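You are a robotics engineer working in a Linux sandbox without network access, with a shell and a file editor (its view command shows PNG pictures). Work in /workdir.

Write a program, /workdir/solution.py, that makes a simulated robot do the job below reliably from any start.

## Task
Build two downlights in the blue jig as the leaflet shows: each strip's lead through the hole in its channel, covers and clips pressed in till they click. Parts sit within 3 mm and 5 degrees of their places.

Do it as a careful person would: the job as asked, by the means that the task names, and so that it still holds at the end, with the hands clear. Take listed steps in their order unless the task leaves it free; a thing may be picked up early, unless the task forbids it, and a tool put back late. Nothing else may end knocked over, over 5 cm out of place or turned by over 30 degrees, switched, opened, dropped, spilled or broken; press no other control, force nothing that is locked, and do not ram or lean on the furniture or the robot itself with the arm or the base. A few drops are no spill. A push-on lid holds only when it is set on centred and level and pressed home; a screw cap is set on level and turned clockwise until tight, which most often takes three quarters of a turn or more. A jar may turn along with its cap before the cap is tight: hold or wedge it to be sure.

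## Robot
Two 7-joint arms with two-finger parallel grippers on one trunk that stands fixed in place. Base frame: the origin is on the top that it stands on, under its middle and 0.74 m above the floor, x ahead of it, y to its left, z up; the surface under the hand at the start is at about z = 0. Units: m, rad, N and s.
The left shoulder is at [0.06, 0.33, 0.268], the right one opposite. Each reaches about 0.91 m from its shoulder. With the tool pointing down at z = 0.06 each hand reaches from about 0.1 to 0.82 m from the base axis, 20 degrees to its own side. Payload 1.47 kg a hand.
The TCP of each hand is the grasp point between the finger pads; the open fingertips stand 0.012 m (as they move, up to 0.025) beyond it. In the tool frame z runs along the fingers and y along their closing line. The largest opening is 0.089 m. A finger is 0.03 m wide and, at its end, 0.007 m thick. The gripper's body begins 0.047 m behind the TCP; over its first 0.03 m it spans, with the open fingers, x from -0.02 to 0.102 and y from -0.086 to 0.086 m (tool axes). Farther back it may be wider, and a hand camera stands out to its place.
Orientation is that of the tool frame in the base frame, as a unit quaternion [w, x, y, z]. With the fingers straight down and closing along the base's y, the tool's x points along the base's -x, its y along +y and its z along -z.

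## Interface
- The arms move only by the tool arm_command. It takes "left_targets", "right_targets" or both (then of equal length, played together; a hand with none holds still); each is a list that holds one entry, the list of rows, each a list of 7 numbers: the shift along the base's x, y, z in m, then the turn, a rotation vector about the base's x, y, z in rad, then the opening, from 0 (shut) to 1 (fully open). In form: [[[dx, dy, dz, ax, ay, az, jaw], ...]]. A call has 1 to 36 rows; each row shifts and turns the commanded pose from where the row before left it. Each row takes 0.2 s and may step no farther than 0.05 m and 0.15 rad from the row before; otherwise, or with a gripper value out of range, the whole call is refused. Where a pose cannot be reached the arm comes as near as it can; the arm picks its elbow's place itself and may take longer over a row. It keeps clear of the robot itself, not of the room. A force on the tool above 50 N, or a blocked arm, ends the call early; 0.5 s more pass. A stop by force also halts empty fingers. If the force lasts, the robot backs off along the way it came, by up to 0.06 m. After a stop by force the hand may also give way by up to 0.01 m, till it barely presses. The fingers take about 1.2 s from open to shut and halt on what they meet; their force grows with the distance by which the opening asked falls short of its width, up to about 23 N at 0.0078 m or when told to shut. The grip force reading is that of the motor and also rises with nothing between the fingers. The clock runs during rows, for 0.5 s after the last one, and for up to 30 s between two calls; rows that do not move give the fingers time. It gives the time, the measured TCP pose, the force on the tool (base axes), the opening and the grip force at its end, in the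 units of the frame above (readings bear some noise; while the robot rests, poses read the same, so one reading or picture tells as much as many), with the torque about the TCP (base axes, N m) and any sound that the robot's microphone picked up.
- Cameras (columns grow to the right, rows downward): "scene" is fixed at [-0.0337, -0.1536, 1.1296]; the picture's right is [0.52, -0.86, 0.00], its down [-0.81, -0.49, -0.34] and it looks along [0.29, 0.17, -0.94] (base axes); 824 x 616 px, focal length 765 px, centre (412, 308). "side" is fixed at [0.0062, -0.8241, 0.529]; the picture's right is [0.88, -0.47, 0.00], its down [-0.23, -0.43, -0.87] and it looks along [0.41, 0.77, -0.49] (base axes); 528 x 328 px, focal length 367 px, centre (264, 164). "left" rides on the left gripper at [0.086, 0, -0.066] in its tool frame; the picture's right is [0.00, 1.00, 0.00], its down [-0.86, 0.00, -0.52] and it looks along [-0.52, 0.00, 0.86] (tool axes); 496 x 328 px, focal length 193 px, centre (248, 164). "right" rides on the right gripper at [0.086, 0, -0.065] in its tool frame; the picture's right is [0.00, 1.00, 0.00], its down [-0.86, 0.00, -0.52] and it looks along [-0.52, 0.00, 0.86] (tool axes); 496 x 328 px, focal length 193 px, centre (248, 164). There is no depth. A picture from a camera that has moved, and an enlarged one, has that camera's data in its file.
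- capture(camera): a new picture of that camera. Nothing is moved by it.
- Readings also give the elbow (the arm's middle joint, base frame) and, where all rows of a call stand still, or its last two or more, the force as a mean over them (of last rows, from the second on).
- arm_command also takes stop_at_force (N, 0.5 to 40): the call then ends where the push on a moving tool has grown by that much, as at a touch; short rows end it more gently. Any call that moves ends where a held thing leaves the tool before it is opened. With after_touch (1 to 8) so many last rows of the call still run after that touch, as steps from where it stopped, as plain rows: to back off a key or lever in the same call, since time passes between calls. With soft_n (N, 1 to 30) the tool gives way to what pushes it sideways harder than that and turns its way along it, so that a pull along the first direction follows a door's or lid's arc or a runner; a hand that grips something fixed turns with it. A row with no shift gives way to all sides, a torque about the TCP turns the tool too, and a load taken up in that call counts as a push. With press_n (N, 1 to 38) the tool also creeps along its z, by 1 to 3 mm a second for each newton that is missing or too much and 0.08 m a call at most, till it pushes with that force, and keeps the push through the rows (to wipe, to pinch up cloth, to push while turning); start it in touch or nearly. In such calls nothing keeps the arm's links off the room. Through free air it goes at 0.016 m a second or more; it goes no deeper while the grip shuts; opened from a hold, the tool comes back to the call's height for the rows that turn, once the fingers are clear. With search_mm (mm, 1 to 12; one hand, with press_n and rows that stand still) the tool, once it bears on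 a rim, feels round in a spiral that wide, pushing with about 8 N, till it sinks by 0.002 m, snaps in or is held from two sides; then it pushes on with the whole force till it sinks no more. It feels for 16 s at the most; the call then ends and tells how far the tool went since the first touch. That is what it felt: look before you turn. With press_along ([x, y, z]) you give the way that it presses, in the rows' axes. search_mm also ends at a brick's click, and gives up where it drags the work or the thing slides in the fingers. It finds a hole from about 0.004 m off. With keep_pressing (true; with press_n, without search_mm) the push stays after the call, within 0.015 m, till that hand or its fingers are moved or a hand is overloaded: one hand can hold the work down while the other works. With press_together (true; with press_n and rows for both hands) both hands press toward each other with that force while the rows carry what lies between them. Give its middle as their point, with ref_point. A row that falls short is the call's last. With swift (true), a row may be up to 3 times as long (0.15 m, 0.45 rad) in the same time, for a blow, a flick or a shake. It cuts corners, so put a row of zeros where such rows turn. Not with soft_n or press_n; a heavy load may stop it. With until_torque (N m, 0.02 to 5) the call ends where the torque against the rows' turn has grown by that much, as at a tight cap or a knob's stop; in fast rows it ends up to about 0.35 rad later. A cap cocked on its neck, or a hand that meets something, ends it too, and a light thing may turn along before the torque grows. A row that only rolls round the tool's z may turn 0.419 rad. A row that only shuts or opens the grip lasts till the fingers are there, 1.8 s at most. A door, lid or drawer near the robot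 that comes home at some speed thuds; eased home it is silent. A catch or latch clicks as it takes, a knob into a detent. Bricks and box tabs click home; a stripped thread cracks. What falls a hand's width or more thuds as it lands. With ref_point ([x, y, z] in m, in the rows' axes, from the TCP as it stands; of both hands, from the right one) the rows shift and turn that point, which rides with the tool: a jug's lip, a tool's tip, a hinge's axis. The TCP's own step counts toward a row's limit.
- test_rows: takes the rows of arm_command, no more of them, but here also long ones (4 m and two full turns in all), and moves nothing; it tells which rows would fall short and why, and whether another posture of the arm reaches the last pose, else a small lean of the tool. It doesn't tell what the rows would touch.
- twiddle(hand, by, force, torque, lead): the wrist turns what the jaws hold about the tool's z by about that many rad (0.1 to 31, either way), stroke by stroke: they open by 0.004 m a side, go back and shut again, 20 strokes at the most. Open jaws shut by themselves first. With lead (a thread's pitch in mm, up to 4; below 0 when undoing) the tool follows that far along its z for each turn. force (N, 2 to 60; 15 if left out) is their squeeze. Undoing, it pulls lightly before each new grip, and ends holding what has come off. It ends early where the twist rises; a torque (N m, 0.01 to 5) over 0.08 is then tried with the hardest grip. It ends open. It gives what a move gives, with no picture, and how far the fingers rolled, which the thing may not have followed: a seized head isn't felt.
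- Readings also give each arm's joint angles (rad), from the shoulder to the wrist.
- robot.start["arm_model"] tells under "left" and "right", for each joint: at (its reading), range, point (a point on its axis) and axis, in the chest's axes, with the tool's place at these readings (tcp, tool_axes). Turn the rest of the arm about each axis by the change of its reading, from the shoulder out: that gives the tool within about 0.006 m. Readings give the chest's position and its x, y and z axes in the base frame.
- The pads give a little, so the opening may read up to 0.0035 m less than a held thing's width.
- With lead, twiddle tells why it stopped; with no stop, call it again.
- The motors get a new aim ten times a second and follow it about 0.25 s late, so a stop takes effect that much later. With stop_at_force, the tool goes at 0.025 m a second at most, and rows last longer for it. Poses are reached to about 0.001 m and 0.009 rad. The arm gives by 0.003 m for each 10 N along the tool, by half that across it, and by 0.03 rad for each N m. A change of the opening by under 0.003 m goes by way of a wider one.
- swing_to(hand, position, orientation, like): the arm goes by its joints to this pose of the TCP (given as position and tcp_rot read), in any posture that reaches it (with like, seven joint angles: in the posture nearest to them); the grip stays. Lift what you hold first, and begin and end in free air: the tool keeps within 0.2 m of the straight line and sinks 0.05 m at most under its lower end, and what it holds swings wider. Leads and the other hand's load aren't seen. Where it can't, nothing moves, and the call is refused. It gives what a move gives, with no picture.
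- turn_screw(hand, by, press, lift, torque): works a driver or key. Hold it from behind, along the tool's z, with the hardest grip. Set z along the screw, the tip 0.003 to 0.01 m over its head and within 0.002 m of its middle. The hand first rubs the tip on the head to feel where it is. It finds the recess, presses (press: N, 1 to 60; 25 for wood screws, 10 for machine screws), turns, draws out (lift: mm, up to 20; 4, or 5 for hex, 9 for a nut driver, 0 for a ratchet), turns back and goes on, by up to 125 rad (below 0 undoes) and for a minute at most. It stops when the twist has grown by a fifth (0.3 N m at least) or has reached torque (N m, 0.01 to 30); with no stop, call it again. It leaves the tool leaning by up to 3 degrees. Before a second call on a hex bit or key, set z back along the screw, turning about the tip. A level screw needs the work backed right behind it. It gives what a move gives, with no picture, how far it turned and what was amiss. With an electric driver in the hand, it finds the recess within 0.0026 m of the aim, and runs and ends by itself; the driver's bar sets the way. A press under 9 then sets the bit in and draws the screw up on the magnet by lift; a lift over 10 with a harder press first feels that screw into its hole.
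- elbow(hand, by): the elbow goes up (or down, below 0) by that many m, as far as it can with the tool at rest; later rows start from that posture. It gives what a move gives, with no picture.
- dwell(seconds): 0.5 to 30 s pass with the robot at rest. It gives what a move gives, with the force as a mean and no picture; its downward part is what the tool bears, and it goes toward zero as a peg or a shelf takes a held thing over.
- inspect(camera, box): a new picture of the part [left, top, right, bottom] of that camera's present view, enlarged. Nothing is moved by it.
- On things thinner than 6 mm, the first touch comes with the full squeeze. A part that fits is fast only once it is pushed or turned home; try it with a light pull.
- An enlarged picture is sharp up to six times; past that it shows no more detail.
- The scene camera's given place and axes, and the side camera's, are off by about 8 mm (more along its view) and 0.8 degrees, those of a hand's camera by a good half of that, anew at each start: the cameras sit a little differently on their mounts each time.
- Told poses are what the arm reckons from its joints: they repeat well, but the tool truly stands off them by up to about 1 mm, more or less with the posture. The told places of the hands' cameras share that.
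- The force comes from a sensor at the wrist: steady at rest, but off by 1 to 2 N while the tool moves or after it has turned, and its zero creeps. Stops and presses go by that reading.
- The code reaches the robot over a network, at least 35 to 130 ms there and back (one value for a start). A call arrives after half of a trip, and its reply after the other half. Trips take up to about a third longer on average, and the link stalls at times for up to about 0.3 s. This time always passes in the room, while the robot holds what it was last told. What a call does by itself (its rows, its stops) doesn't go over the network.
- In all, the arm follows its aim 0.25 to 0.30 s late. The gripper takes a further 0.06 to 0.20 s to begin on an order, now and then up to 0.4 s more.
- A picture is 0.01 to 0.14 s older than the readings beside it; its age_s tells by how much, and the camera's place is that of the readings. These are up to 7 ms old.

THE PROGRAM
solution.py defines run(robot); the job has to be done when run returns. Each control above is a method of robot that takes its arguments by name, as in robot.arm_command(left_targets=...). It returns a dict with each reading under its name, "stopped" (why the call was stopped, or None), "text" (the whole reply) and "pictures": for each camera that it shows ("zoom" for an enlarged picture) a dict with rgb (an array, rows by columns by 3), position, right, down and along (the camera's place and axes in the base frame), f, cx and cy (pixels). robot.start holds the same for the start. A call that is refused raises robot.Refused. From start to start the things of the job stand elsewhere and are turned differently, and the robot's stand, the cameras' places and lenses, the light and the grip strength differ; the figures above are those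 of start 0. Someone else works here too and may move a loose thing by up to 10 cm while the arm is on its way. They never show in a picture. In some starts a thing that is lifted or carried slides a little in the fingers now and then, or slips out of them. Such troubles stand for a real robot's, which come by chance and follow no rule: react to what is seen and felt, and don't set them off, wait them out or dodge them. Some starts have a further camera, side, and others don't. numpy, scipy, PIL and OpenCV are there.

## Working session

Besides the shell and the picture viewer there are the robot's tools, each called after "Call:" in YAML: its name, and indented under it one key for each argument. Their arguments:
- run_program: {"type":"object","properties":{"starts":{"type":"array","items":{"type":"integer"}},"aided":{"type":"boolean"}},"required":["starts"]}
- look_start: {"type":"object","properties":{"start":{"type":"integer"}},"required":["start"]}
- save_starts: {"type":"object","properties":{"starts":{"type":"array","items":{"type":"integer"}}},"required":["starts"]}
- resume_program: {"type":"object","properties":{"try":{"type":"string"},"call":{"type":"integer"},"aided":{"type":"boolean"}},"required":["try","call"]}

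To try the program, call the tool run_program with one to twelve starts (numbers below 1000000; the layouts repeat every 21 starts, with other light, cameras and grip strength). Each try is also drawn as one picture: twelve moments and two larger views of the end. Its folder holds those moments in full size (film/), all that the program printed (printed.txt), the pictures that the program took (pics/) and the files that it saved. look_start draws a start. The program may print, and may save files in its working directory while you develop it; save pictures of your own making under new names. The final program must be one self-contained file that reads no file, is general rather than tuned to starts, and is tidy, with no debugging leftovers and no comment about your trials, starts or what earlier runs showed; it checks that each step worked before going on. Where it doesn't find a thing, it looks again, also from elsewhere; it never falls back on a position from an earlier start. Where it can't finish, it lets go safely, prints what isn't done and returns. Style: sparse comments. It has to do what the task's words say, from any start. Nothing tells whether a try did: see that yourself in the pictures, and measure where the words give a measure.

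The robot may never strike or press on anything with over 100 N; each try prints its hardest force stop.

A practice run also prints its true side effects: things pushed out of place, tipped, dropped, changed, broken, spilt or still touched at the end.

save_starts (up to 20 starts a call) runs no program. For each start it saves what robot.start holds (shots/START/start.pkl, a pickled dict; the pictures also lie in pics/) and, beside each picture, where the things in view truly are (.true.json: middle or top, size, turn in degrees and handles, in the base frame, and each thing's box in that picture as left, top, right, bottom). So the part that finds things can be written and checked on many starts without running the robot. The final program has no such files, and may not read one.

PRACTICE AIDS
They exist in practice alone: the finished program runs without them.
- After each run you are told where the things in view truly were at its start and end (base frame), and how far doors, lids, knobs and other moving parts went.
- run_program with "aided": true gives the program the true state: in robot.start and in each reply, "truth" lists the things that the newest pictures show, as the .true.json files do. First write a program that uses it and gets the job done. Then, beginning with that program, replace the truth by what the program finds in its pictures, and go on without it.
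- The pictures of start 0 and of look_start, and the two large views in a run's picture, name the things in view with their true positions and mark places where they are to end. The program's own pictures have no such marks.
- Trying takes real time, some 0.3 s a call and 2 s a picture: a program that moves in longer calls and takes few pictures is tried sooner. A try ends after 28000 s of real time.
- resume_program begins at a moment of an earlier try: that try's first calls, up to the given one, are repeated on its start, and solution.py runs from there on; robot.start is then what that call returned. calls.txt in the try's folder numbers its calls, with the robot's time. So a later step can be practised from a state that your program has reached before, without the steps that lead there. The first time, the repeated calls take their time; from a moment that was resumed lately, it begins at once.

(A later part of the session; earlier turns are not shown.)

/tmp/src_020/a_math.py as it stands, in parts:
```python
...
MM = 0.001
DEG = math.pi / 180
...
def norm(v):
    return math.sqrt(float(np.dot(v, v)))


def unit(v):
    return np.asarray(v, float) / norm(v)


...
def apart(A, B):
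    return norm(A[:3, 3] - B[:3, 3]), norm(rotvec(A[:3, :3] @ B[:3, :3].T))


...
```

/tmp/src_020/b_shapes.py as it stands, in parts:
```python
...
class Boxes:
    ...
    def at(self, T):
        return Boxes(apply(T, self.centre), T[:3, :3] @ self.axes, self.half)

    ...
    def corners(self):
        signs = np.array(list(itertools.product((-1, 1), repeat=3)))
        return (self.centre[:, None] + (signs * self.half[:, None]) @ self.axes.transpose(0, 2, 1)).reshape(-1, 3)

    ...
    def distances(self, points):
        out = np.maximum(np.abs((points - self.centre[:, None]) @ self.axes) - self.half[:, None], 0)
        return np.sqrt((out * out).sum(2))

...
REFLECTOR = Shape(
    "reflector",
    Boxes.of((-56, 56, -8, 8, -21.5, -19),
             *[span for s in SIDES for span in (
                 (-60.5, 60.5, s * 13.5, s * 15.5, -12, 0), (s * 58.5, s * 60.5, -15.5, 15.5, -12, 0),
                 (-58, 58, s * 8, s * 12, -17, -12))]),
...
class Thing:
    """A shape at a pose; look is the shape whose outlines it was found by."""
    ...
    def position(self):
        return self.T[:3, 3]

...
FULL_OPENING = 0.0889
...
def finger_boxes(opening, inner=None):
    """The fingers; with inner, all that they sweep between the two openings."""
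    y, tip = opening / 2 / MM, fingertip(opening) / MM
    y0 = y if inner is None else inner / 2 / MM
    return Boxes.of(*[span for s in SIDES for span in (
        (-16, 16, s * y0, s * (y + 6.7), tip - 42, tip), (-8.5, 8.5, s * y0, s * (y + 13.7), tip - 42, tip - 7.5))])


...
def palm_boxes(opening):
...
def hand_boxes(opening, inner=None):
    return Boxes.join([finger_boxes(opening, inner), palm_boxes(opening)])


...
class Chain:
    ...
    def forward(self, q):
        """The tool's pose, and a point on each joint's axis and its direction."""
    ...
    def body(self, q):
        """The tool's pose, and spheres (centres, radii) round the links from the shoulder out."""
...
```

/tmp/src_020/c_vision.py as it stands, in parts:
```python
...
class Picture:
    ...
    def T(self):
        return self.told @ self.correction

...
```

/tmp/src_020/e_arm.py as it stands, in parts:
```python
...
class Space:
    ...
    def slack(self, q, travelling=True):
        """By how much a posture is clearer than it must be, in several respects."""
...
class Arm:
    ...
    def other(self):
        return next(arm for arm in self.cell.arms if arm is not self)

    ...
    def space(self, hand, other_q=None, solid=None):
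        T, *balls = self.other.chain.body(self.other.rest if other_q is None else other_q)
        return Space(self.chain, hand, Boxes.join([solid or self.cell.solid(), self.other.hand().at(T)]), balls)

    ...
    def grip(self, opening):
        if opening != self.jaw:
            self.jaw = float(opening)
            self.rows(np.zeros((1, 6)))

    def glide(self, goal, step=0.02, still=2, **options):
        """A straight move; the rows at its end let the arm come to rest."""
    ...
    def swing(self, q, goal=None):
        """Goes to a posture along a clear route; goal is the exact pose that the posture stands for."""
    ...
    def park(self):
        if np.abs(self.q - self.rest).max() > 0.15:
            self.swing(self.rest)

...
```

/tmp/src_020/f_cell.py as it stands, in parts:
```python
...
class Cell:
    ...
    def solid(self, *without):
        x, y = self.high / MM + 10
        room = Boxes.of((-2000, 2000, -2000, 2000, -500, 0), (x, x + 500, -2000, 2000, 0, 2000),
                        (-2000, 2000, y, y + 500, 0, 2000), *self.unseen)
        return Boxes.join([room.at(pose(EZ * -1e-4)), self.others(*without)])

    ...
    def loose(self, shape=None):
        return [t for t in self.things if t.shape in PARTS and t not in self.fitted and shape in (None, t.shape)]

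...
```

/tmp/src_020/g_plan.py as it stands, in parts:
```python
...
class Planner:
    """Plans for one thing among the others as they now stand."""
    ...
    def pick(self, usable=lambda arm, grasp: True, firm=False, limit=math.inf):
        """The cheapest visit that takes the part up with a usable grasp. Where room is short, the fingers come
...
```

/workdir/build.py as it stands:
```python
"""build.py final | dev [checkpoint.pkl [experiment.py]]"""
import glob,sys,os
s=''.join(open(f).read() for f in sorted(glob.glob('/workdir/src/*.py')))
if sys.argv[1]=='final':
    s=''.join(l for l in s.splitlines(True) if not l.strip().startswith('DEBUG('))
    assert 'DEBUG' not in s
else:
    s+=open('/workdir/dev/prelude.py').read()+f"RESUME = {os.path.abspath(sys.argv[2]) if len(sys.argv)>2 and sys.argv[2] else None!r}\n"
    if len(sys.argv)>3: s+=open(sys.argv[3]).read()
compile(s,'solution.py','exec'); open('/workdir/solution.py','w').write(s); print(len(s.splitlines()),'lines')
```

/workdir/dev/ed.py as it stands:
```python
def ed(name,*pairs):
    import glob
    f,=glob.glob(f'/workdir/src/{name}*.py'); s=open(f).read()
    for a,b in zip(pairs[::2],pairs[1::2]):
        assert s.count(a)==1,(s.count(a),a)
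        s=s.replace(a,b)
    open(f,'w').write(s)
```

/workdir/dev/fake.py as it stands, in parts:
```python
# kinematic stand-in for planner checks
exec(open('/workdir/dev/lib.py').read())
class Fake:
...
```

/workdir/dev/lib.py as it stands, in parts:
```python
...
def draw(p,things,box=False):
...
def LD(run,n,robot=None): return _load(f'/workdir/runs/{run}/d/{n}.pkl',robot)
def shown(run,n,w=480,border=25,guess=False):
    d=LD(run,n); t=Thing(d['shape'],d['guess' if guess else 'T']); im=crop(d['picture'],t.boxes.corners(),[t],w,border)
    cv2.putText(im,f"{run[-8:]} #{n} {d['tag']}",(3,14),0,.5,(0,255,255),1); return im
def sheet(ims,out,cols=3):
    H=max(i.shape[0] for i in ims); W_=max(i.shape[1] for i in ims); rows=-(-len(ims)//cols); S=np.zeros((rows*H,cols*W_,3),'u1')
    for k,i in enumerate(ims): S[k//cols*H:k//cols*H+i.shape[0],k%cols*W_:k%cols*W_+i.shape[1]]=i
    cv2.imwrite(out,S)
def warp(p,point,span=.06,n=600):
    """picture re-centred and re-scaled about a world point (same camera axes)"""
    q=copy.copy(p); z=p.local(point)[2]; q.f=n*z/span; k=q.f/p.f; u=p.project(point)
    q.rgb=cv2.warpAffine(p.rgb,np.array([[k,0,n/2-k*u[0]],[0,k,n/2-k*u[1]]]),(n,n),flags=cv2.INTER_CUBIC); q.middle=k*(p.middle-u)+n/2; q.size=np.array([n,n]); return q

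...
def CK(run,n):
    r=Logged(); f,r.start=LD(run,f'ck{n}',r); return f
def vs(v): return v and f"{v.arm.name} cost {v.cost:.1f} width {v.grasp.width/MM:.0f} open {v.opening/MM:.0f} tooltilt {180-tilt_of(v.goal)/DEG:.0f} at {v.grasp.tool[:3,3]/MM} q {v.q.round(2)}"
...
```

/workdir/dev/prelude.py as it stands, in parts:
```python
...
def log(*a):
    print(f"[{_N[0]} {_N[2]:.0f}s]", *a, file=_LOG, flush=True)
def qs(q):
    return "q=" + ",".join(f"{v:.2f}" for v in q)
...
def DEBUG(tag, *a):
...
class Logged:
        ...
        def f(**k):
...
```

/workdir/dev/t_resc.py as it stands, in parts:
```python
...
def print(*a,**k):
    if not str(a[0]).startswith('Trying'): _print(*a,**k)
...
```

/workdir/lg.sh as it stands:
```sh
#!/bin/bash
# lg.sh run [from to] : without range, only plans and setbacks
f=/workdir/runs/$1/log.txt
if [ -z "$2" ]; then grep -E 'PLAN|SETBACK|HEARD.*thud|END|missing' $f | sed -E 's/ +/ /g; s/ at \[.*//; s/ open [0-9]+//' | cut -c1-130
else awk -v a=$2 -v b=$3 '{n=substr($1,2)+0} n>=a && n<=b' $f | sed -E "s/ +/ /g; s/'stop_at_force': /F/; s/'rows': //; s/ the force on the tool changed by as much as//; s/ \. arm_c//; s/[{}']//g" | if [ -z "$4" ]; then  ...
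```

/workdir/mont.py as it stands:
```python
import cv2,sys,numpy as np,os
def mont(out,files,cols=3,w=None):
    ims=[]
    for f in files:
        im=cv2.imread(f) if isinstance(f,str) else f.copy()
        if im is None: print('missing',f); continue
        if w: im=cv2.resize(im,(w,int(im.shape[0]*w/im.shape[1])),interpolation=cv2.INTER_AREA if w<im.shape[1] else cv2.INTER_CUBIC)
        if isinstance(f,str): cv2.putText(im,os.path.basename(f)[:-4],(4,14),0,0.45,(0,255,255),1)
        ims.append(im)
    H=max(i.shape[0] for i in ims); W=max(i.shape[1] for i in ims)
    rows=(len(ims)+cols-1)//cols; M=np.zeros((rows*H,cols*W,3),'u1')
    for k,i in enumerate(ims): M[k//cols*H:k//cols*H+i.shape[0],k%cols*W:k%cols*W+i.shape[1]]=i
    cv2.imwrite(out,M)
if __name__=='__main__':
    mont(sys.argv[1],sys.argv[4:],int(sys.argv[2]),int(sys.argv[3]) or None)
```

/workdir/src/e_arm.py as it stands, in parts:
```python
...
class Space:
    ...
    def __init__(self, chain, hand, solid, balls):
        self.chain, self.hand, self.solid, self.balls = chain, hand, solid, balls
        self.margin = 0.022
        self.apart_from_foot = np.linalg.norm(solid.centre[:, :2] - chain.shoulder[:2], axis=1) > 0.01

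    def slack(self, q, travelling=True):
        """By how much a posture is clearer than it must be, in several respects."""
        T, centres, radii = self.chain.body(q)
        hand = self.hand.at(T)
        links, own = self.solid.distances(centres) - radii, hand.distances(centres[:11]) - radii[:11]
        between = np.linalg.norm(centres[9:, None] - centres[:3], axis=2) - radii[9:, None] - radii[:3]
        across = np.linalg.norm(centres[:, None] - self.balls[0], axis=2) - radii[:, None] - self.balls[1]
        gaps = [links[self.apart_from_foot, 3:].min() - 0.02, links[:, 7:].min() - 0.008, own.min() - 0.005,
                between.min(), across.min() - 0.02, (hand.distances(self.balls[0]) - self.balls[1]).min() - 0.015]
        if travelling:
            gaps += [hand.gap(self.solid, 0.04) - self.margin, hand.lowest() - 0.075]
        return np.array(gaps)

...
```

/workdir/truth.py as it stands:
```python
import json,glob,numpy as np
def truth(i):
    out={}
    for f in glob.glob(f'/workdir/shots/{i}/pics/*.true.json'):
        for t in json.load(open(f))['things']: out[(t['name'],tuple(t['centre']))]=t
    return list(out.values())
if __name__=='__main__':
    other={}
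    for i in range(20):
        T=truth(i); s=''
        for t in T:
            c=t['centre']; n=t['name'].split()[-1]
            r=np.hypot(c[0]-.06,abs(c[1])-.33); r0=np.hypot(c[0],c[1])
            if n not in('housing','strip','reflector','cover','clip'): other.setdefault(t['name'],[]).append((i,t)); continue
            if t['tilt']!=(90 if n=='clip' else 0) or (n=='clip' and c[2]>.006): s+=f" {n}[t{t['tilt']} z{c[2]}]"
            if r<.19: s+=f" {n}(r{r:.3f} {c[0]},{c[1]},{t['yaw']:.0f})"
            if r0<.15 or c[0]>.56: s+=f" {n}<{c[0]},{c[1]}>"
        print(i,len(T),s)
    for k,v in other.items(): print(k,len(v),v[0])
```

```bash
cd /workdir && ls runs/020_start96/d | grep ck | sort -V | head -3; grep "swing r" runs/020_start96/log.txt | awk '{n=substr($1,2)+0} (n>=515&&n<=518)||(n>=544&&n<=547)||(n>=629&&n<=632)||(n>=659&&n<=661)||(n>=688&&n<=692)||(n>=745&&n<=747)' | sed -E 's/ +/ /g; s/F \[.*\] w/w/' | cut -c1-140; cat > dev/x_reach.py <<'EOF'
def EXPERIMENT(f):
    cell = f.cell
    thing = min(cell.loose(REFLECTOR), key=lambda t: t.position[0])
    for i in range(12):
        v = Planner(cell, thing).pick()
        if not v: break
        arm = v.arm
        cell.tried.append((arm, thing.T @ v.grasp.tool))
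        DEBUG("plan", thing, v)
        arm.other.park(); arm.swing(v.q, v.hover); arm.grip(v.opening)
        way = (v.goal - arm.pose)[:3, 3]
        r = cell.robot.r.test_rows(**{arm.name + "_targets": [[[*map(float, way / 30), 0, 0, 0, arm.jaw / FULL_OPENING]] * 30]})
        log("TEST", {k: x for k, x in r.items() if k != "pictures"} if i == 0 else r["text"])
        arm.glide(v.goal, 0.004, 2, stop_at_force=5)
        if i == 0: log("TEXT", cell.state["text"])
        sp = arm.space(hand_boxes(v.opening), None, cell.solid(thing))
        log("GOT short", round(apart(arm.pose, v.goal)[0] / MM, 1), qs(arm.q), (sp.slack(arm.q, False) / MM), list(arm.q))
        arm.glide(v.hover)
EOF
python3 build.py dev runs/020_start96/d/$(ls runs/020_start96/d | grep ck | sort -V | head -1) dev/x_reach.py
```

```text
ck139.pkl
ck166.pkl
ck177.pkl
[515 659s] . swing r [ 309.3 -381.1 160. ] w 44.4 q=-0.01,-0.38,-0.17,2.58,-0.07,1.27,0.03
[516 661s] . swing r [ 103.1 -475.2 138.2] w 44.4 q=-0.69,-0.63,-0.40,2.81,-0.30,1.45,-0.55
[544 698s] . swing r [ 15.1 -478.7 253.1] w 88.4 q=-2.30,-0.76,-0.09,2.62,0.29,1.78,-2.00
[545 700s] . swing r [ 144.5 -447.4 128.3] w 88.4 q=-0.57,-0.41,-0.00,2.79,-0.23,1.44,-0.24
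[629 819s] . swing r [ 149.5 -452. 249.6] w 88.8 q=-0.44,-0.68,0.05,2.61,-0.30,1.83,2.21
[630 820s] . swing r [ 51.8 -461.1 149.9] w 88.8 q=-0.81,-0.83,-0.42,2.88,-0.41,1.59,2.50
[659 864s] . swing r [ 122.2 -460.7 142.6] w 88.8 q=-0.04,-1.00,-0.80,2.84,-0.58,1.66,-0.04
[688 906s] . swing r [ 47.3 -548.3 259.9] w 88.8 q=-1.92,-0.71,-0.07,2.57,0.31,1.57,-1.67
[689 909s] . swing r [ 192. -461.2 192.9] w 88.8 q=0.79,-1.49,-1.03,2.53,-0.69,2.10,-2.48
[690 910s] . swing r [ 121.6 -461.3 142.7] w 88.8 q=0.48,-1.69,-1.08,2.74,-0.81,2.21,-2.62
[745 996s] . swing r [ 161.9 -431.1 126.8] w 88.8 q=-1.00,-0.50,0.64,2.80,-0.04,1.40,2.81
2489 lines
```

Call:
resume_program:
  try: "020_start96"
  call: 139

```text
start 96: the program ran to its end; ended at 322 s after 77 calls; force stops 0; side effects: none; picture: runs/021_start96/film.png
truly, at the start (base frame, m): downlight housing middle [0.201, 0.168, 0.025], turned 132.0 degrees; wired led strip middle [0.495, 0.091, 0.02], turned 79.0 degrees; channel reflector middle [0.122, -0.038, 0.011], turned -135.0 degrees; wired led strip middle [0.408, 0.083, 0.03], turned -95.0 degrees; channel reflector middle [0.207, -0.265, 0.011], turned 7.0 degrees; downlight housing middle [0.249, 0.423, 0.024], turned 127.0 degrees; wired led strip middle [0.38, -0.017, 0.03], turned 8.0 degrees; channel reflector middle [0.264, -0.367, 0.011], turned 32.0 degrees; wired led strip middle [0.519, 0.411, 0.02], turned 78.0 degrees; channel reflector middle [0.069, -0.43, 0.011], turned -13.0 degrees; channel cover middle [0.453, -0.219, 0.007], turned 0.0 degrees; spring clip middle [0.464, -0.162, 0.005], turned 19.0 degrees; channel cover middle [0.485, -0.43, 0.007], turned 168.0 degrees; spring clip middle [0.609, 0.16,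 0.005], turned 169.0 degrees; channel cover middle [0.42, -0.322, 0.007], turned 129.0 degrees; spring clip middle [0.357, -0.187, 0.005], turned -96.0 degrees
truly, at the end (base frame, m): downlight housing middle [0.201, 0.168, 0.025], turned 132.0 degrees; wired led strip middle [0.495, 0.091, 0.02], turned 79.0 degrees; channel reflector middle [0.122, -0.038, 0.011], turned -135.0 degrees; wired led strip middle [0.408, 0.083, 0.03], turned -95.0 degrees; channel reflector middle [0.207, -0.265, 0.011], turned 7.0 degrees; downlight housing middle [0.249, 0.423, 0.024], turned 127.0 degrees; wired led strip middle [0.38, -0.017, 0.03], turned 8.0 degrees; channel reflector middle [0.264, -0.367, 0.011], turned 32.0 degrees; wired led strip middle [0.519, 0.411, 0.02], turned 78.0 degrees; channel reflector middle [0.069, -0.43, 0.011], turned -13.0 degrees; channel cover middle [0.453, -0.219, 0.007], turned 0.0 degrees; spring clip middle [0.464, -0.162, 0.005], turned 19.0 degrees; channel cover middle [0.485, -0.43, 0.007], turned 168.0 degrees; spring clip middle [0.609, 0.16, 0.005], turned 169.0 degrees; channel cover middle [0.42, -0.322, 0.007], turned 129.0 degrees; spring clip middle [0.357, -0.187, 0.005], turned -96.0 degrees
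```

```bash
cd /workdir && grep -E "TEST|GOT|TEXT|PLAN|Error" runs/021_start96/log.txt | sed -E 's/ +/ /g; s/\[-?[0-9.]+, .*//; s/PLAN.*right/PLAN/' | cut -c1-420 | head -40; python3 - <<'EOF'
import pickle
s=pickle.load(open('/workdir/shots/12/start.pkl','rb')); print(s['arm_model']['right']['range'])
EOF
```

```text
[139 0s] PLAN cost 2.8 width 31 open 45 tooltilt 40 at [-3.6 0. 19.2]
[144 138s] TEST {'stopped': None, 'text': "right hand would fall short: row 25, 26, 27, 28, 29, 30 (row 25: the arm would meet the robot's body; short by 0.004 m and 0.0 rad; no clear posture reaches the last pose from here)", 'right hand would fall short': "row 25, 26, 27, 28, 29, 30 (row 25: the arm would meet the robot's body; short by 0.004 m and 0.0 rad; no clear posture reaches the last pose from here)"}
[145 143s] TEXT time_s: 143.0
[145 143s] GOT short 33.0 q=-0.63,-0.40,-0.04,3.01,-0.32,1.20,-0.22 [116.8 77.9 71.7 63.5 329.6 559.1] 
[146 145s] PLAN cost 3.2 width 31 open 45 tooltilt 40 at [-3.6 0. 19.2]
[148 151s] TEST right hand would fall short: row 25, 26, 27, 28, 29, 30 (row 25: the arm would meet the robot's body; short by 0.004 m and 0.0 rad; no clear posture reaches the last pose from here)
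[149 156s] GOT short 33.6 q=-0.88,-0.41,0.24,3.01,-0.22,1.18,2.82 [117. 79.3 22.6 53.8 340.6 559.7] 
[150 158s] PLAN cost 4.2 width 31 open 46 tooltilt 26 at [-10.9 0. 19.2]
[153 165s] TEST right hand would fall short: row 28, 29, 30 (row 28: the arm would meet the robot's body; short by 0.003 m and 0.0 rad; no clear posture reaches the last pose from here)
[154 171s] GOT short 10.4 q=-0.26,-0.90,-0.99,3.09,-0.86,1.38,-0.10 [135. 53.7 51.5 35.8 318.8 567.2] 
[155 174s] PLAN cost 4.5 width 31 open 47 tooltilt 29 at [ 4.1 0. 19.2]
[158 178s] TEST right hand would fall short: row 27, 28, 29, 30 (row 27: the arm would meet the robot's body; short by 0.004 m and 0.0 rad; no clear posture reaches the last pose from here)
[159 184s] GOT short 16.6 q=-0.78,-0.56,-0.50,3.07,-0.46,1.13,-0.55 [133.1 66.2 61.1 44.8 326.4 574.7] 
[160 186s] PLAN cost 4.6 width 31 open 46 tooltilt 26 at [-10.9 0. 19.2]
[165 195s] TEST right hand would fall short: row 28, 29, 30 (row 28: the arm would meet the robot's body; short by 0.004 m and 0.0 rad; no clear posture reaches the last pose from here)
[166 201s] GOT short 10.6 q=0.09,-1.77,-1.44,3.00,-1.21,2.17,-2.83 [ 62.1 54.5 37. 61.1 331.4 567.7] 
[167 204s] PLAN cost 4.7 width 31 open 47 tooltilt 29 at [ 4.1 0. 19.2]
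[171 216s] TEST right hand would fall short: row 29, 30 (row 29: the arm would meet the robot's body; short by 0.003 m and 0.0 rad; no clear posture reaches the last pose from here; it does with the tool turned by 
[172 222s] GOT short 10.3 q=-0.84,-0.53,-0.43,3.08,-0.43,1.09,2.57 [127.5 59.7 61.2 40.1 330.9 573.8] 
[173 225s] PLAN cost 5.3 width 31 open 45 tooltilt 40 at [-3.6 0. 19.2]
[176 232s] TEST right hand would fall short: row 25, 26, 27, 28, 29, 30 (row 25: the arm would meet the robot's body; short by 0.004 m and 0.0 rad; no clear posture reaches the last pose from here)
[177 238s] GOT short 33.7 q=-0.62,-0.40,-0.06,3.00,-0.33,1.21,-0.22 [117.1 78.1 71.4 64. 329.2 558.7] 
[178 240s] PLAN cost 5.4 width 31 open 46 tooltilt 41 at [-18.6 0. 19.2]
[181 247s] TEST right hand would fall short: row 24, 25, 26, 27, 28, 29, 30 (row 24: the arm would meet the robot's body; short by 0.004 m and 0.0 rad; no clear posture reaches the last pose from here)
[182 253s] GOT short 29.2 q=-1.04,-0.45,0.64,3.03,-0.08,1.12,2.84 [103.2 70.5 14.3 16.2 346.9 548.1] 
[183 255s] PLAN cost 5.5 width 31 open 47 tooltilt 16 at [-45. 0. 18.7]
[186 263s] TEST every row is in reach
[187 270s] GOT short 2.1 q=-0.51,-1.64,-1.50,3.10,-1.24,1.72,-0.29 [ 94.9 46.8 55.7 32. 307.8 579.7] 
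[188 272s] PLAN cost 5.7 width 31 open 45 tooltilt 40 at [-3.6 0. 19.2]
[191 280s] TEST right hand would fall short: row 24, 25, 26, 27, 28, 29, 30 (row 24: the arm would meet the robot's body; short by 0.003 m and 0.0 rad; no clear posture reaches the last pose from here)
[192 286s] GOT short 23.6 q=-0.86,-0.38,0.19,3.03,-0.26,1.13,2.85 [109.1 74.3 25.5 54.6 341. 561.8] 
[193 288s] PLAN cost 5.7 width 31 open 46 tooltilt 26 at [-40.9 0. 19.2]
[196 296s] TEST every row is in reach
[197 303s] GOT short 1.7 q=-0.94,-0.48,0.02,3.10,-0.18,0.96,-0.53 [125.3 58.5 71.8 37.2 338.6 573.9] 
[198 305s] PLAN cost 5.8 width 31 open 47 tooltilt 20 at [-19.5 0. 17.5]
[202 312s] TEST every row is in reach
[203 319s] GOT short 1.6 q=-0.49,-1.03,-1.18,3.11,-0.95,1.33,-0.36 [129.9 52.7 55.4 31.1 307.7 575.4] 
[[-3.05433, 3.05433], [-2.02458, 2.05949], [-3.05433, 3.05433], [-0.05236, 3.15905], [-3.05433, 3.05433], [-1.65806, 3.10669], [-3.05433, 3.05433]]
```

```bash
cd /workdir && cat > /tmp/t.py <<'EOF'
exec(open('/workdir/dev/lib.py').read())
import re
f=CK('020_start96',139); arm=f.cell.arms[1]
for l in open('/workdir/runs/021_start96/log.txt'):
    if 'GOT' in l:
        q=np.array(eval(l[l.rindex('['):])); T,c,r=arm.chain.body(q); _,p,a=arm.chain.forward(q); s=arm.chain.shoulder
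        pts=np.array([p[4],p[6],c[11],c[12],c[14],c[15],c[16]])
        print(l.split()[4].rjust(5),'rad',(np.linalg.norm((pts-s)[:,:2],axis=1)/MM).round(),'z',(pts[:,2]/MM).round(),'dsh',(np.linalg.norm(pts-p[1],axis=1)/MM).round())
EOF
python3 /tmp/t.py | sed -E 's/\.//g; s/ +/ /g'
```

```text
 330 rad [175 179 176 190 242 216 190] z [303 181 355 309 266 231 197] dsh [179 199 197 195 242 219 203]
 336 rad [176 180 169 186 244 217 191] z [302 181 357 310 266 231 197] dsh [179 200 191 191 244 220 204]
 104 rad [149 162 184 181 205 187 169] z [303 183 328 299 282 241 201] dsh [153 183 194 184 205 189 182]
 166 rad [157 174 169 178 225 204 183] z [303 181 344 303 277 238 199] dsh [161 194 186 181 225 206 196]
 106 rad [177 162 227 215 206 188 170] z [298 183 272 288 282 241 201] dsh [179 183 227 216 206 190 183]
 103 rad [153 171 165 173 222 201 180] z [298 176 341 298 272 233 193] dsh [156 194 180 176 222 204 195]
 337 rad [176 179 177 191 242 216 190] z [304 182 355 309 266 232 197] dsh [179 199 197 195 242 219 203]
 292 rad [170 177 156 176 239 213 188] z [292 174 352 304 258 223 189] dsh [172 200 178 180 239 217 203]
 21 rad [150 163 199 187 191 179 168] z [280 181 261 270 287 244 200] dsh [150 185 199 187 192 181 181]
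 236 rad [171 177 170 184 239 213 188] z [294 173 349 301 257 223 188] dsh [173 201 188 187 239 218 204]
 17 rad [150 178 146 160 224 205 187] z [294 174 343 298 274 233 193] dsh [152 201 164 163 224 208 201]
 16 rad [147 164 188 181 201 186 170] z [290 177 304 282 280 238 196] dsh [149 187 192 181 201 188 185]
```

```bash
cd /workdir && cat > /tmp/t.py <<'EOF'
exec(open('/workdir/dev/lib.py').read())
import re
f=CK('020_start96',139); arm=f.cell.arms[1]
for l in open('/workdir/runs/021_start96/log.txt'):
    if 'GOT' in l:
        q=np.array(eval(l[l.rindex('['):])); T,c,r=arm.chain.body(q); s=arm.chain.shoulder
        rad=lambda P:np.linalg.norm((np.atleast_2d(P)-s)[:,:2],axis=1)/MM
        way=unit((s-T[:3,3])*[1,1,0])@T[:3,:3]
        print(l.split()[4].rjust(5),'tcp',rad(T[:3,3]).round(),(T[2,3]/MM).round(),'way',way.round(2),[rad(finger_boxes(o).at(T).corners()).min().round() for o in (0,.046,.0889)], rad(palm_boxes(.0889).at(T).corners()).min().round())
EOF
python3 /tmp/t.py | sed -E 's/ +/ /g'; grep -h "PLAN clip \[14[0-9.]* *39" runs/020_start93/log.txt | cut -c1-150
```

```text
 33.0 tcp [110.] 67.0 way [-0.39 -0.86 0.32] [90.0, 70.0, 57.0] 68.0
 33.6 tcp [110.] 67.0 way [0.39 0.86 0.33] [90.0, 70.0, 57.0] 69.0
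 10.4 tcp [110.] 48.0 way [-0.38 -0.88 0.3 ] [90.0, 70.0, 56.0] 59.0
 16.6 tcp [111.] 51.0 way [-0.27 -0.88 0.38] [90.0, 70.0, 57.0] 59.0
 10.6 tcp [110.] 48.0 way [0.38 0.87 0.3 ] [90.0, 70.0, 56.0] 60.0
 10.3 tcp [108.] 45.0 way [0.25 0.89 0.38] [88.0, 67.0, 54.0] 56.0
 33.7 tcp [110.] 67.0 way [-0.39 -0.86 0.33] [89.0, 70.0, 56.0] 68.0
 29.2 tcp [112.] 61.0 way [0.46 0.84 0.27] [92.0, 73.0, 59.0] 62.0
 2.1 tcp [128.] 37.0 way [-0.6 -0.77 0.22] [108.0, 90.0, 78.0] 70.0
 23.6 tcp [110.] 58.0 way [0.37 0.88 0.3 ] [90.0, 70.0, 56.0] 66.0
 1.7 tcp [121.] 40.0 way [-0.53 -0.77 0.36] [99.0, 81.0, 71.0] 81.0
 1.6 tcp [113.] 36.0 way [-0.43 -0.84 0.33] [93.0, 74.0, 60.0] 59.0
[659 868s] PLAN clip [141.8 393.2   4.5] yaw 89.4 tilt 90.0 left cost 1.3 width 20 open 34 tooltilt 69 at [20.7  0.  21.7]
```

```bash
cd /workdir && cat > /tmp/e.py <<'EOF'
import sys; sys.path.insert(0,'/workdir/dev')
from ed import ed
ed('e_',
'''chain.shoulder[:2], axis=1) > 0.01
''','''chain.shoulder[:2], axis=1) > 0.01
        self.posts = np.array([(*foot, z) for foot in (chain.shoulder[:2], (0, 0)) for z in np.arange(0, 0.13, 0.01)])
''',
'''        gaps = [links[self.apart_from_foot, 3:].min() - 0.02, links[:, 7:].min() - 0.008, own.min() - 0.005,
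''','''        # The robot keeps room for wide open fingers beside its own posts.
        spread_fingers = finger_boxes(FULL_OPENING).at(T).distances(self.posts)
        gaps = [links[self.apart_from_foot, 3:].min() - 0.02, links[:, 7:].min() - 0.008, own.min() - 0.005,
                spread_fingers.min() - 0.059,
''')
EOF
python3 /tmp/e.py; cat > /tmp/t.py <<'EOF'
exec(open('/workdir/dev/lib.py').read())
f=CK('020_start96',139); arm=f.cell.arms[1]; cell=f.cell
sp=arm.space(hand_boxes(.04))
print([(l.split()[4],round(sp.slack(np.array(eval(l[l.rindex('['):])),False)[3]/MM,1)) for l in open('/workdir/runs/021_start96/log.txt') if 'GOT' in l])
thing = min(cell.loose(REFLECTOR), key=lambda t: t.position[0])
for i in range(4):
    v = Planner(cell, thing).pick(); cell.tried.append((v.arm, thing.T @ v.grasp.tool)); print(vs(v), v.grasp.firm, round(apart(v.goal,thing.T@v.grasp.tool)[1]/DEG))
EOF
python3 /tmp/t.py; ./lg.sh 020_start89 | sed -n '8,60p' | cut -c1-125
```

```text
[('33.0', -2.4), ('33.6', -2.1), ('10.4', -3.4), ('16.6', -2.5), ('10.6', -3.0), ('10.3', -4.9), ('33.7', -2.8), ('29.2', -0.2), ('2.1', 19.2), ('23.6', -3.3), ('1.7', 11.7), ('1.6', 1.5)]
right cost 5.5 width 31 open 47 tooltilt 16 at [-45.       0.      18.7146] q [-0.15 -1.76 -1.02  2.84 -0.8   1.96 -0.1 ] False 16
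right cost 5.7 width 31 open 46 tooltilt 26 at [-40.9439   0.      19.1609] q [-0.93 -0.82  0.    2.9  -0.17  1.49 -0.63] False 8
right cost 5.8 width 31 open 47 tooltilt 20 at [-19.4881   0.      17.5011] q [-0.4  -1.24 -0.85  2.86 -0.62  1.73 -0.36] False 16
right cost 5.9 width 31 open 46 tooltilt 26 at [-40.9439   0.      19.1609] q [-0.93 -0.82  0.    2.9  -0.17  1.49  2.51] False 8
[354 440s] PLAN strip [489.2 424.4 52.9] yaw 6.9 tilt 0.3 left cost 0.0 width 15 tooltilt 0
[377 472s] PLAN strip [478.1 520. 52.8] yaw 6.8 tilt 1.1 left cost 0.0 width 15 tooltilt 1
[400 502s] PLAN strip [518. 388.8 16. ] yaw 97.9 tilt 82.0 left cost 4.0 width 7 tooltilt 8
[440 566s] PLAN reflector [ 270.3 -161. 21.5] yaw 143.9 tilt 0.0 left cost 0.1 width 31 tooltilt 0
[468 610s] PLAN reflector [245.8 -53. 21.5] yaw 148.1 tilt 0.0 left cost 0.1 width 31 tooltilt 0
[473 619s] SETBACK the reflector is not where it was seen
[502 647s] PLAN reflector [ 251.9 -134.1 21.5] yaw 123.3 tilt 0.0 left cost 0.0 width 31 tooltilt 0
[528 689s] PLAN reflector [ 271.5 -312.4 21.5] yaw 39.4 tilt 0.0 right cost 0.6 width 31 tooltilt 0
[554 727s] PLAN reflector [105.3 -46.3 21.5] yaw 115.4 tilt 0.0 left cost 4.5 width 31 tooltilt 29
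[582 768s] SETBACK the reflector is not seen where it was set down
[781 951s] SETBACK no reflector can be taken
[946 1113s] SETBACK no reflector can be taken
[1109 1285s] SETBACK no way to shift a housing
[1304 1503s] PLAN housing [330.5 235.6 30. ] yaw -0.1 tilt 0.1 left cost 0.0 width 25 tooltilt 0
[1532 1753s] PLAN housing [494.4 388.1 55.7] yaw -13.1 tilt 0.1 left cost 0.0 width 25 tooltilt 0
[1750 1999s] SETBACK no reflector can be taken
[1915 2160s] PLAN reflector [330.5 134. 83.8] yaw 179.6 tilt 22.9 left cost 3.6 width 2 tooltilt 23
[1937 2223s] PLAN reflector [239.7 -96. 21.5] yaw 135.4 tilt 0.0 left cost 0.0 width 31 tooltilt 0
[1961 2254s] PLAN cover [ 481.2 -249.2 14. ] yaw 21.8 tilt 0.0 right cost 0.0 width 37 tooltilt 0
[1987 2292s] PLAN cover [ 435.5 -160.9 14. ] yaw 178.5 tilt 0.0 right cost 0.0 width 37 tooltilt 0
[2010 2323s] PLAN cover [450.9 -88.2 14. ] yaw 175.5 tilt 0.0 right cost 0.1 width 37 tooltilt 0
[2033 2357s] PLAN cover [439.5 -23.9 14. ] yaw 176.6 tilt 0.0 left cost 0.1 width 37 tooltilt 0
[2061 2398s] PLAN clip [283.6 526.9 4.5] yaw -78.1 tilt 90.0 left cost 0.4 width 20 tooltilt 48
[2088 2441s] PLAN clip [464.1 25.8 4.5] yaw 5.5 tilt 90.0 right cost 1.1 width 20 tooltilt 0
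[2113 2486s] PLAN clip [340.3 -55. 4.5] yaw 172.4 tilt 90.0 right cost 0.3 width 20 tooltilt 55
[2136 2526s] PLAN clip [121.1 102.2 4.5] yaw -119.1 tilt 90.0 left cost 1.3 width 20 tooltilt 0
[2161 2574s] PLAN clip [198.9 -35.5 4.5] yaw 140.3 tilt 90.0 left cost 0.4 width 20 tooltilt 69
[2185 2612s] PLAN clip [515.2 191.7 4.5] yaw 12.4 tilt 90.0 right cost 2.1 width 20 tooltilt 22
[2230 2695s] END real 4095 cpu 878
```

```bash
cd /workdir && ./lg.sh 020_start89 554 582 | grep -v swing; grep -E "stray|update" runs/020_start89/log.txt | awk '{n=substr($1,2)+0} n>=582 && n<1920' | sed -E 's/ +/ /g' | cut -c1-110 | head -40
```

```text
[554 727s] placed #95 reflector bel 1.00 sup 1.00 d=[-0.1 -0.2 -0. ] r=[-0. -0. 0.1] [329.5 79. 77.3] yaw -0.5 tilt 0.1
[554 727s] PLAN reflector [105.3 -46.3 21.5] yaw 115.4 tilt 0.0 left cost 4.5 width 31 open 47 tooltilt 29 at [ 4.1 0. 19.2]
[561 740s] l 1 [0. 0. 0.] jaw 47.4 [157.6 -67.9 138.7] w 47.6 
[562 740s] take #96 reflector bel 1.00 sup 1.00 d=[ 0.2 -0.7 -0. ] r=[-0. -0. -0.1] [105.5 -47. 21.5] yaw 115.2 tilt 0.0
[563 744s] l F8, 18 [-32.6 18.8 -67.4] jaw 47.4 [125.2 -48.8 71.6] w 47.6
[564 744s] take #97 reflector bel 1.00 sup 1.00 d=[ 0. -0.2 -0. ] r=[ 0. -0. -0.] [105.5 -47.2 21.5] yaw 115.2 tilt 0.0
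[565 748s] l F3.5, 14 [-17.1 9.4 -35.2] jaw 47.4 [108.9 -38.7 36.8] w 47.6 
[566 749s] l 1 [0. 0. 0.] jaw 0.0 [108.7 -39. 37.6] F [0.1 0.3 2.6] w 32.8 
[567 750s] l F10, 4 [ 7.9 -5.3 16.3] jaw 0.0 [116.8 -43.2 53. ] w 31.6 
[568 753s] l 7 [ 40.7 -24.5 85.8] jaw 0.0 [157.3 -68.4 139.3] w 31.6
[569 753s] load #98 reflector bel 0.85 sup 0.85 tool d=[-0.6 0.7 1.6] r=[ 6.7 0.4 -0.4] 
[572 756s] load #99 reflector bel 0.84 sup 0.88 tool d=[ 0.1 -0.2 0.1] r=[0.1 0. 0. ] 
[573 756s] base #100 housing bel 1.00 sup 1.00 d=[-0.3 -0. 0. ] r=[-0. 0. -0.] [329.6 105.2 30.1] yaw -0.6 tilt 0.1
[574 760s] l F8, 11 [ -0.7 3.1 -44.4] jaw 0.0 [325.7 134.1 124. ] w 31.6
[575 760s] load #101 reflector bel 0.77 sup 0.84 tool d=[-0.1 0.2 -0.1] r=[-0. -0. -0.1] 
[576 760s] base #102 housing bel 0.87 sup 0.89 d=[ 0.2 -0.2 0. ] r=[-0. 0. -0.1] [329.8 105. 30.1] yaw -0.7 tilt 0.1
[577 761s] l F8, 1 [ 0. -0.6 -0.6] jaw 0.0 [324.9 132.9 123.8] w 31.6 
[578 764s] l F3.5, 8 [ 0.8 0.6 -15.4] jaw 0.0 [325.7 133.5 109. ] w 31.6 
[578 764s] touch [-0. -0. 0.6] False
[579 765s] l 1 [0. 0. 0.] jaw 45.0 [325.6 134.4 108.4] w 45.2 
[580 766s] l F8, 5 [ 0.1 -0.9 20. ] jaw 45.0 [326.1 133.6 128.7] w 45.2 
[581 768s] l 4 [-0. -2.4 39.6] jaw 45.0 [326.5 130.9 168.1] w 45.2 
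[582 768s] placed #103 reflector bel 0.71 sup 0.71 d=[-1.6 1.6 0. ] r=[-0. -0. 0.3] [328.6 132.6 77.4] yaw 179.7 tilt 0.1
[582 768s] SETBACK the reflector is not seen where it was set down
[614 789s] update #104 3 pictures
[614 789s] stray reflector score 0.60 bel 0.60 [565.6 -10. 76.6] yaw -0.9 tilt 86.5
[693 854s] update #105 10 pictures
[693 854s] stray reflector score 0.61 bel 0.69 [595.1 -37.4 114.6] yaw -89.3 tilt 49.7
[781 951s] update #106 8 pictures
[781 951s] stray reflector score 0.65 bel 0.91 [330.6 134.2 83.7] yaw 179.7 tilt 23.0
[857 1026s] update #107 10 pictures
[857 1026s] stray reflector score 0.62 bel 0.56 [ 703.8 -278. 105.8] yaw 94.2 tilt 61.5
[946 1113s] update #108 8 pictures
[946 1113s] stray reflector score 0.63 bel 0.88 [330.3 134. 83. ] yaw 179.6 tilt 25.3
[1028 1210s] update #109 10 pictures
[1028 1210s] stray reflector score 0.47 bel 0.63 [569.7 -21.3 74.4] yaw -90.0 tilt 94.2
[1109 1285s] update #110 8 pictures
[1109 1285s] stray reflector score 0.71 bel 0.94 [330.2 134.3 83.9] yaw 179.6 tilt 23.6
[1139 1336s] update #111 3 pictures
[1139 1336s] stray reflector score 0.62 bel 0.74 [332.8 141.4 71.4] yaw 179.8 tilt 92.4
[1216 1407s] update #112 10 pictures
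[1216 1407s] stray reflector score 0.60 bel 0.53 [ 699.5 -287.8 110.1] yaw 95.1 tilt 53.9
[1304 1503s] update #113 8 pictures
[1304 1503s] stray reflector score 0.69 bel 0.93 [330.6 133.6 84.1] yaw 179.7 tilt 23.3
[1365 1597s] update #122 3 pictures
[1365 1597s] stray reflector score 0.58 bel 0.89 [329.9 133.6 83.7] yaw 179.7 tilt 19.6
[1450 1669s] update #123 10 pictures
[1450 1669s] stray reflector score 0.53 bel 0.58 [ 660. -292. 93.3] yaw 94.9 tilt 125.9
[1532 1753s] update #124 8 pictures
[1532 1753s] stray reflector score 0.64 bel 0.89 [330.6 134.3 83.9] yaw 179.7 tilt 23.2
[1592 1848s] update #133 3 pictures
[1592 1848s] stray reflector score 0.54 bel 0.86 [331.2 268.6 43.2] yaw -179.9 tilt 103.6
[1667 1914s] update #134 10 pictures
[1667 1914s] stray reflector score 0.51 bel 0.60 [589.4 -29.5 119.3] yaw 93.1 tilt 63.4
[1750 1999s] update #135 8 pictures
[1750 1999s] stray reflector score 0.66 bel 0.93 [330.4 133.7 84.4] yaw 179.6 tilt 23.4
[1828 2072s] update #136 10 pictures
[1828 2072s] stray reflector score 0.65 bel 0.92 [537.1 441.7 7.5] yaw -83.3 tilt 93.4
[1915 2160s] update #137 8 pictures
[1915 2160s] stray reflector score 0.66 bel 0.93 [330.5 134. 83.8] yaw 179.6 tilt 22.9
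```

```bash
cd /workdir && cat > /tmp/t.py <<'EOF'
exec(open('/workdir/dev/lib.py').read())
run='020_start89'
ims=[shown(run,n,520) for n in (98,101,103)]
d=LD(run,110); t=Thing(REFLECTOR,LD(run,138)['guess'])
ims+=[draw(warp(p,t.position,.16,400),[]) for p in d['pictures'][:8:3]]
sheet(ims,'/workdir/v/s.png')
EOF
python3 /tmp/t.py
```

```text
(no output)
```

View /workdir/v/s.png

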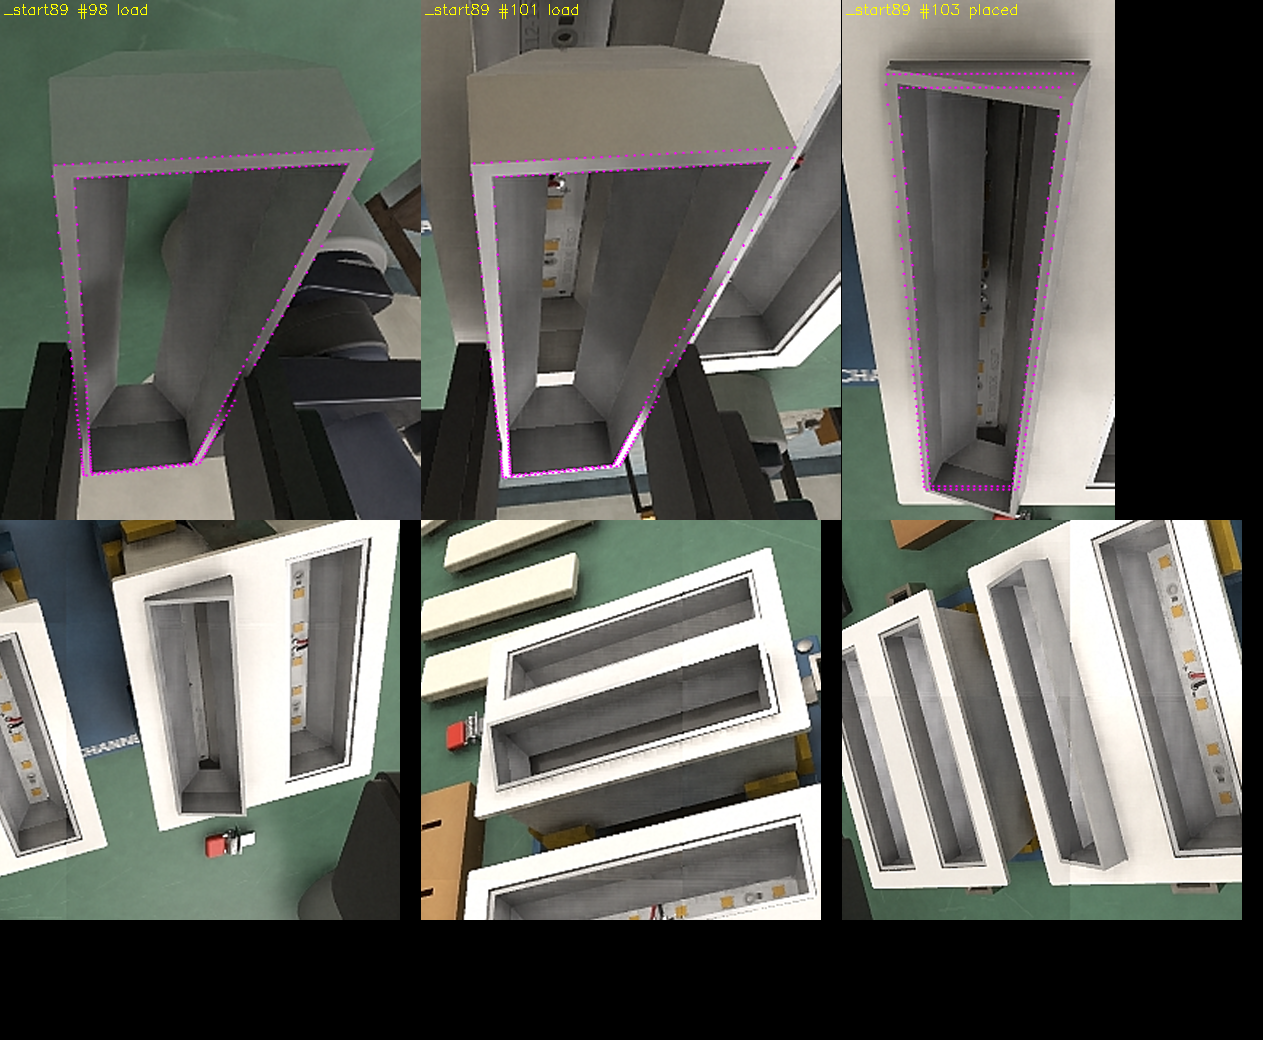

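```bash
cd /workdir && cat > /tmp/t.py <<'EOF'
import re,glob,numpy as np
from collections import defaultdict
B=defaultdict(list); T=defaultdict(list)
for f in sorted(glob.glob('/workdir/runs/020*/log.txt')):
    for l in open(f):
        if 'PLAN' in l: plan=l; roll=0; touch=None
        m=re.search(r'load #.*r=\[\s*(\S+)',l)
        if m: roll+=float(m[1])
        m=re.search(r'touch \[(.*)\] (\w+)',l)
        if m: touch=(float(m[1].split()[2]),m[2])
        m=re.search(r'placed #(\d+) (\w+) bel (\S+).*\] \[(.*)\] yaw',l)
        if m:
            z=float(m[4].split()[2]); seat=(z>54.5 if m[2]!='housing' else 25<z<40)
            B[m[2],seat].append(float(m[3])); T[m[2],seat].append(touch[0])
            tilt=int(re.search(r'tooltilt (\d+)',plan)[1])
            if m[2]=='reflector' and seat and (tilt>2 or float(m[3])<.9) or m[2] in('strip','housing') and seat and float(m[3])<.8 or m[2]=='clip' and not seat and float(m[3])<.8: print(f[-15:-8],m[1],m[2],m[3],'tilt',tilt,'roll',round(roll,1),touch)
for k in sorted(B): print(k,len(B[k]),'bel',np.sort(B[k])[:7],'touch',np.sort(T[k])[[0,1,len(T[k])//2,-3,-2,-1]] if len(T[k])>2 else T[k])
EOF
python3 /tmp/t.py; grep -n "^class Fit" -A16 src/c_vision.py
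```

```text
tart100 16 clip 0.78 tilt 0 roll 0.0 (0.1, 'False')
tart100 93 reflector 1.00 tilt 8 roll 0.0 (0.3, 'False')
tart100 101 reflector 0.99 tilt 12 roll 0.0 (0.8, 'False')
tart100 109 reflector 1.00 tilt 16 roll -16.2 (4.6, 'False')
start84 67 strip 0.79 tilt 0 roll 0.0 (-0.2, 'False')
start84 113 reflector 0.99 tilt 25 roll -0.1 (-0.1, 'False')
start84 167 clip 0.62 tilt 0 roll 0.0 (-1.4, 'False')
start84 178 clip 0.75 tilt 0 roll 0.0 (-0.8, 'False')
start85 13 clip 0.40 tilt 0 roll 0.0 (-0.0, 'False')
start85 20 clip 0.77 tilt 0 roll 0.0 (0.1, 'False')
start85 84 reflector 1.00 tilt 25 roll -0.1 (0.2, 'False')
start85 184 clip 0.77 tilt 0 roll 0.0 (-0.7, 'False')
start86 15 clip 0.74 tilt 23 roll -10.2 (2.4, 'False')
start86 28 clip 0.77 tilt 0 roll 0.0 (-0.1, 'False')
start86 52 strip 0.78 tilt 1 roll 0.0 (0.2, 'False')
start87 64 strip 0.77 tilt 1 roll 0.0 (-0.9, 'False')
start89 15 clip 0.65 tilt 10 roll 0.3 (-0.5, 'False')
start89 103 reflector 0.71 tilt 29 roll 6.8 (0.6, 'False')
start89 211 clip 0.77 tilt 0 roll 0.0 (-0.4, 'False')
start91 96 reflector 1.00 tilt 25 roll 0.0 (-0.4, 'False')
start91 150 clip 0.76 tilt 0 roll 0.0 (-0.1, 'False')
start92 87 reflector 1.00 tilt 12 roll 0.0 (0.0, 'False')
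start92 95 reflector 1.00 tilt 12 roll 0.0 (-0.8, 'False')
start93 98 reflector 1.00 tilt 12 roll 0.0 (1.2, 'False')
start94 14 clip 0.78 tilt 10 roll -0.3 (0.3, 'False')
start96 87 reflector 1.00 tilt 12 roll 0.0 (0.3, 'False')
start96 101 reflector 0.98 tilt 8 roll 0.0 (1.6, 'False')
start96 174 clip 0.76 tilt 0 roll 0.0 (-0.2, 'False')
start96 188 clip 0.77 tilt 0 roll 0.0 (0.1, 'False')
start97 79 reflector 1.00 tilt 12 roll 0.0 (-1.0, 'False')
start97 90 reflector 1.00 tilt 12 roll 0.2 (-0.3, 'False')
start97 143 clip 0.79 tilt 0 roll 0.0 (-0.1, 'False')
('clip', False) 37 bel [0.4  0.62 0.65 0.74 0.75 0.76 0.76] touch [-1.4 -1.3 -0.1  1.3  2.4  6.7]
('clip', True) 43 bel [0.94 0.95 0.95 0.95 0.95 0.96 0.96] touch [-4.3 -0.8  0.2  1.6  1.8  2.3]
('cover', False) 1 bel [1.] touch [1.1]
('cover', True) 44 bel [0.78 0.82 0.83 0.85 0.86 0.88 0.89] touch [-0.2 -0.2  0.2  1.7  2.4  4.3]
('housing', False) 3 bel [0.98 1.   1.  ] touch [-0.5  0.   0.  -0.5  0.   0.3]
('housing', True) 24 bel [0.99 0.99 0.99 0.99 0.99 0.99 0.99] touch [-0.5 -0.5  0.   0.7  0.8  1.1]
('reflector', False) 4 bel [0.99 1.   1.   1.  ] touch [-1.  -0.8 -0.2 -0.8 -0.2 -0.2]
('reflector', True) 45 bel [0.71 0.94 0.97 0.97 0.98 0.98 0.98] touch [-1.1 -1.   0.   1.6  4.6  5.1]
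('strip', False) 11 bel [0.14 0.96 0.96 0.96 0.97 0.97 0.98] touch [-1.9 -1.4 -0.8 -0.2 -0.   0.7]
('strip', True) 43 bel [0.77 0.78 0.79 0.81 0.82 0.82 0.84] touch [-1.  -0.9 -0.1  0.8  0.8  1.1]
113:class Fit:
114-    """A fitted pose; support is the share of the visible outline that lies on an edge."""
115-
116-    def __init__(self, T, firmness, points):
117-        def share(chosen, least):
118-            return sum(hit * vote for hit, vote, _ in chosen) / sum((vote for _, vote, _ in chosen), 1e-9) * min(
119-                len(chosen) / least, 1)
120-
121-        self.T, self.firmness, self.count, self.support = T, firmness, len(points), share(points, 25)
122-        self.belief = min(self.support + 0.2, (self.support + 2 * share([p for p in points if p[2]], 10)) / 3)
123-
124-
125-def spread(shift, angle):
126-    """Standard deviations of a pose along and about three axes, from millimetres and degrees."""
127-    return np.concatenate([np.ones(3) * shift * MM, np.ones(3) * angle * DEG])
128-
129-
```

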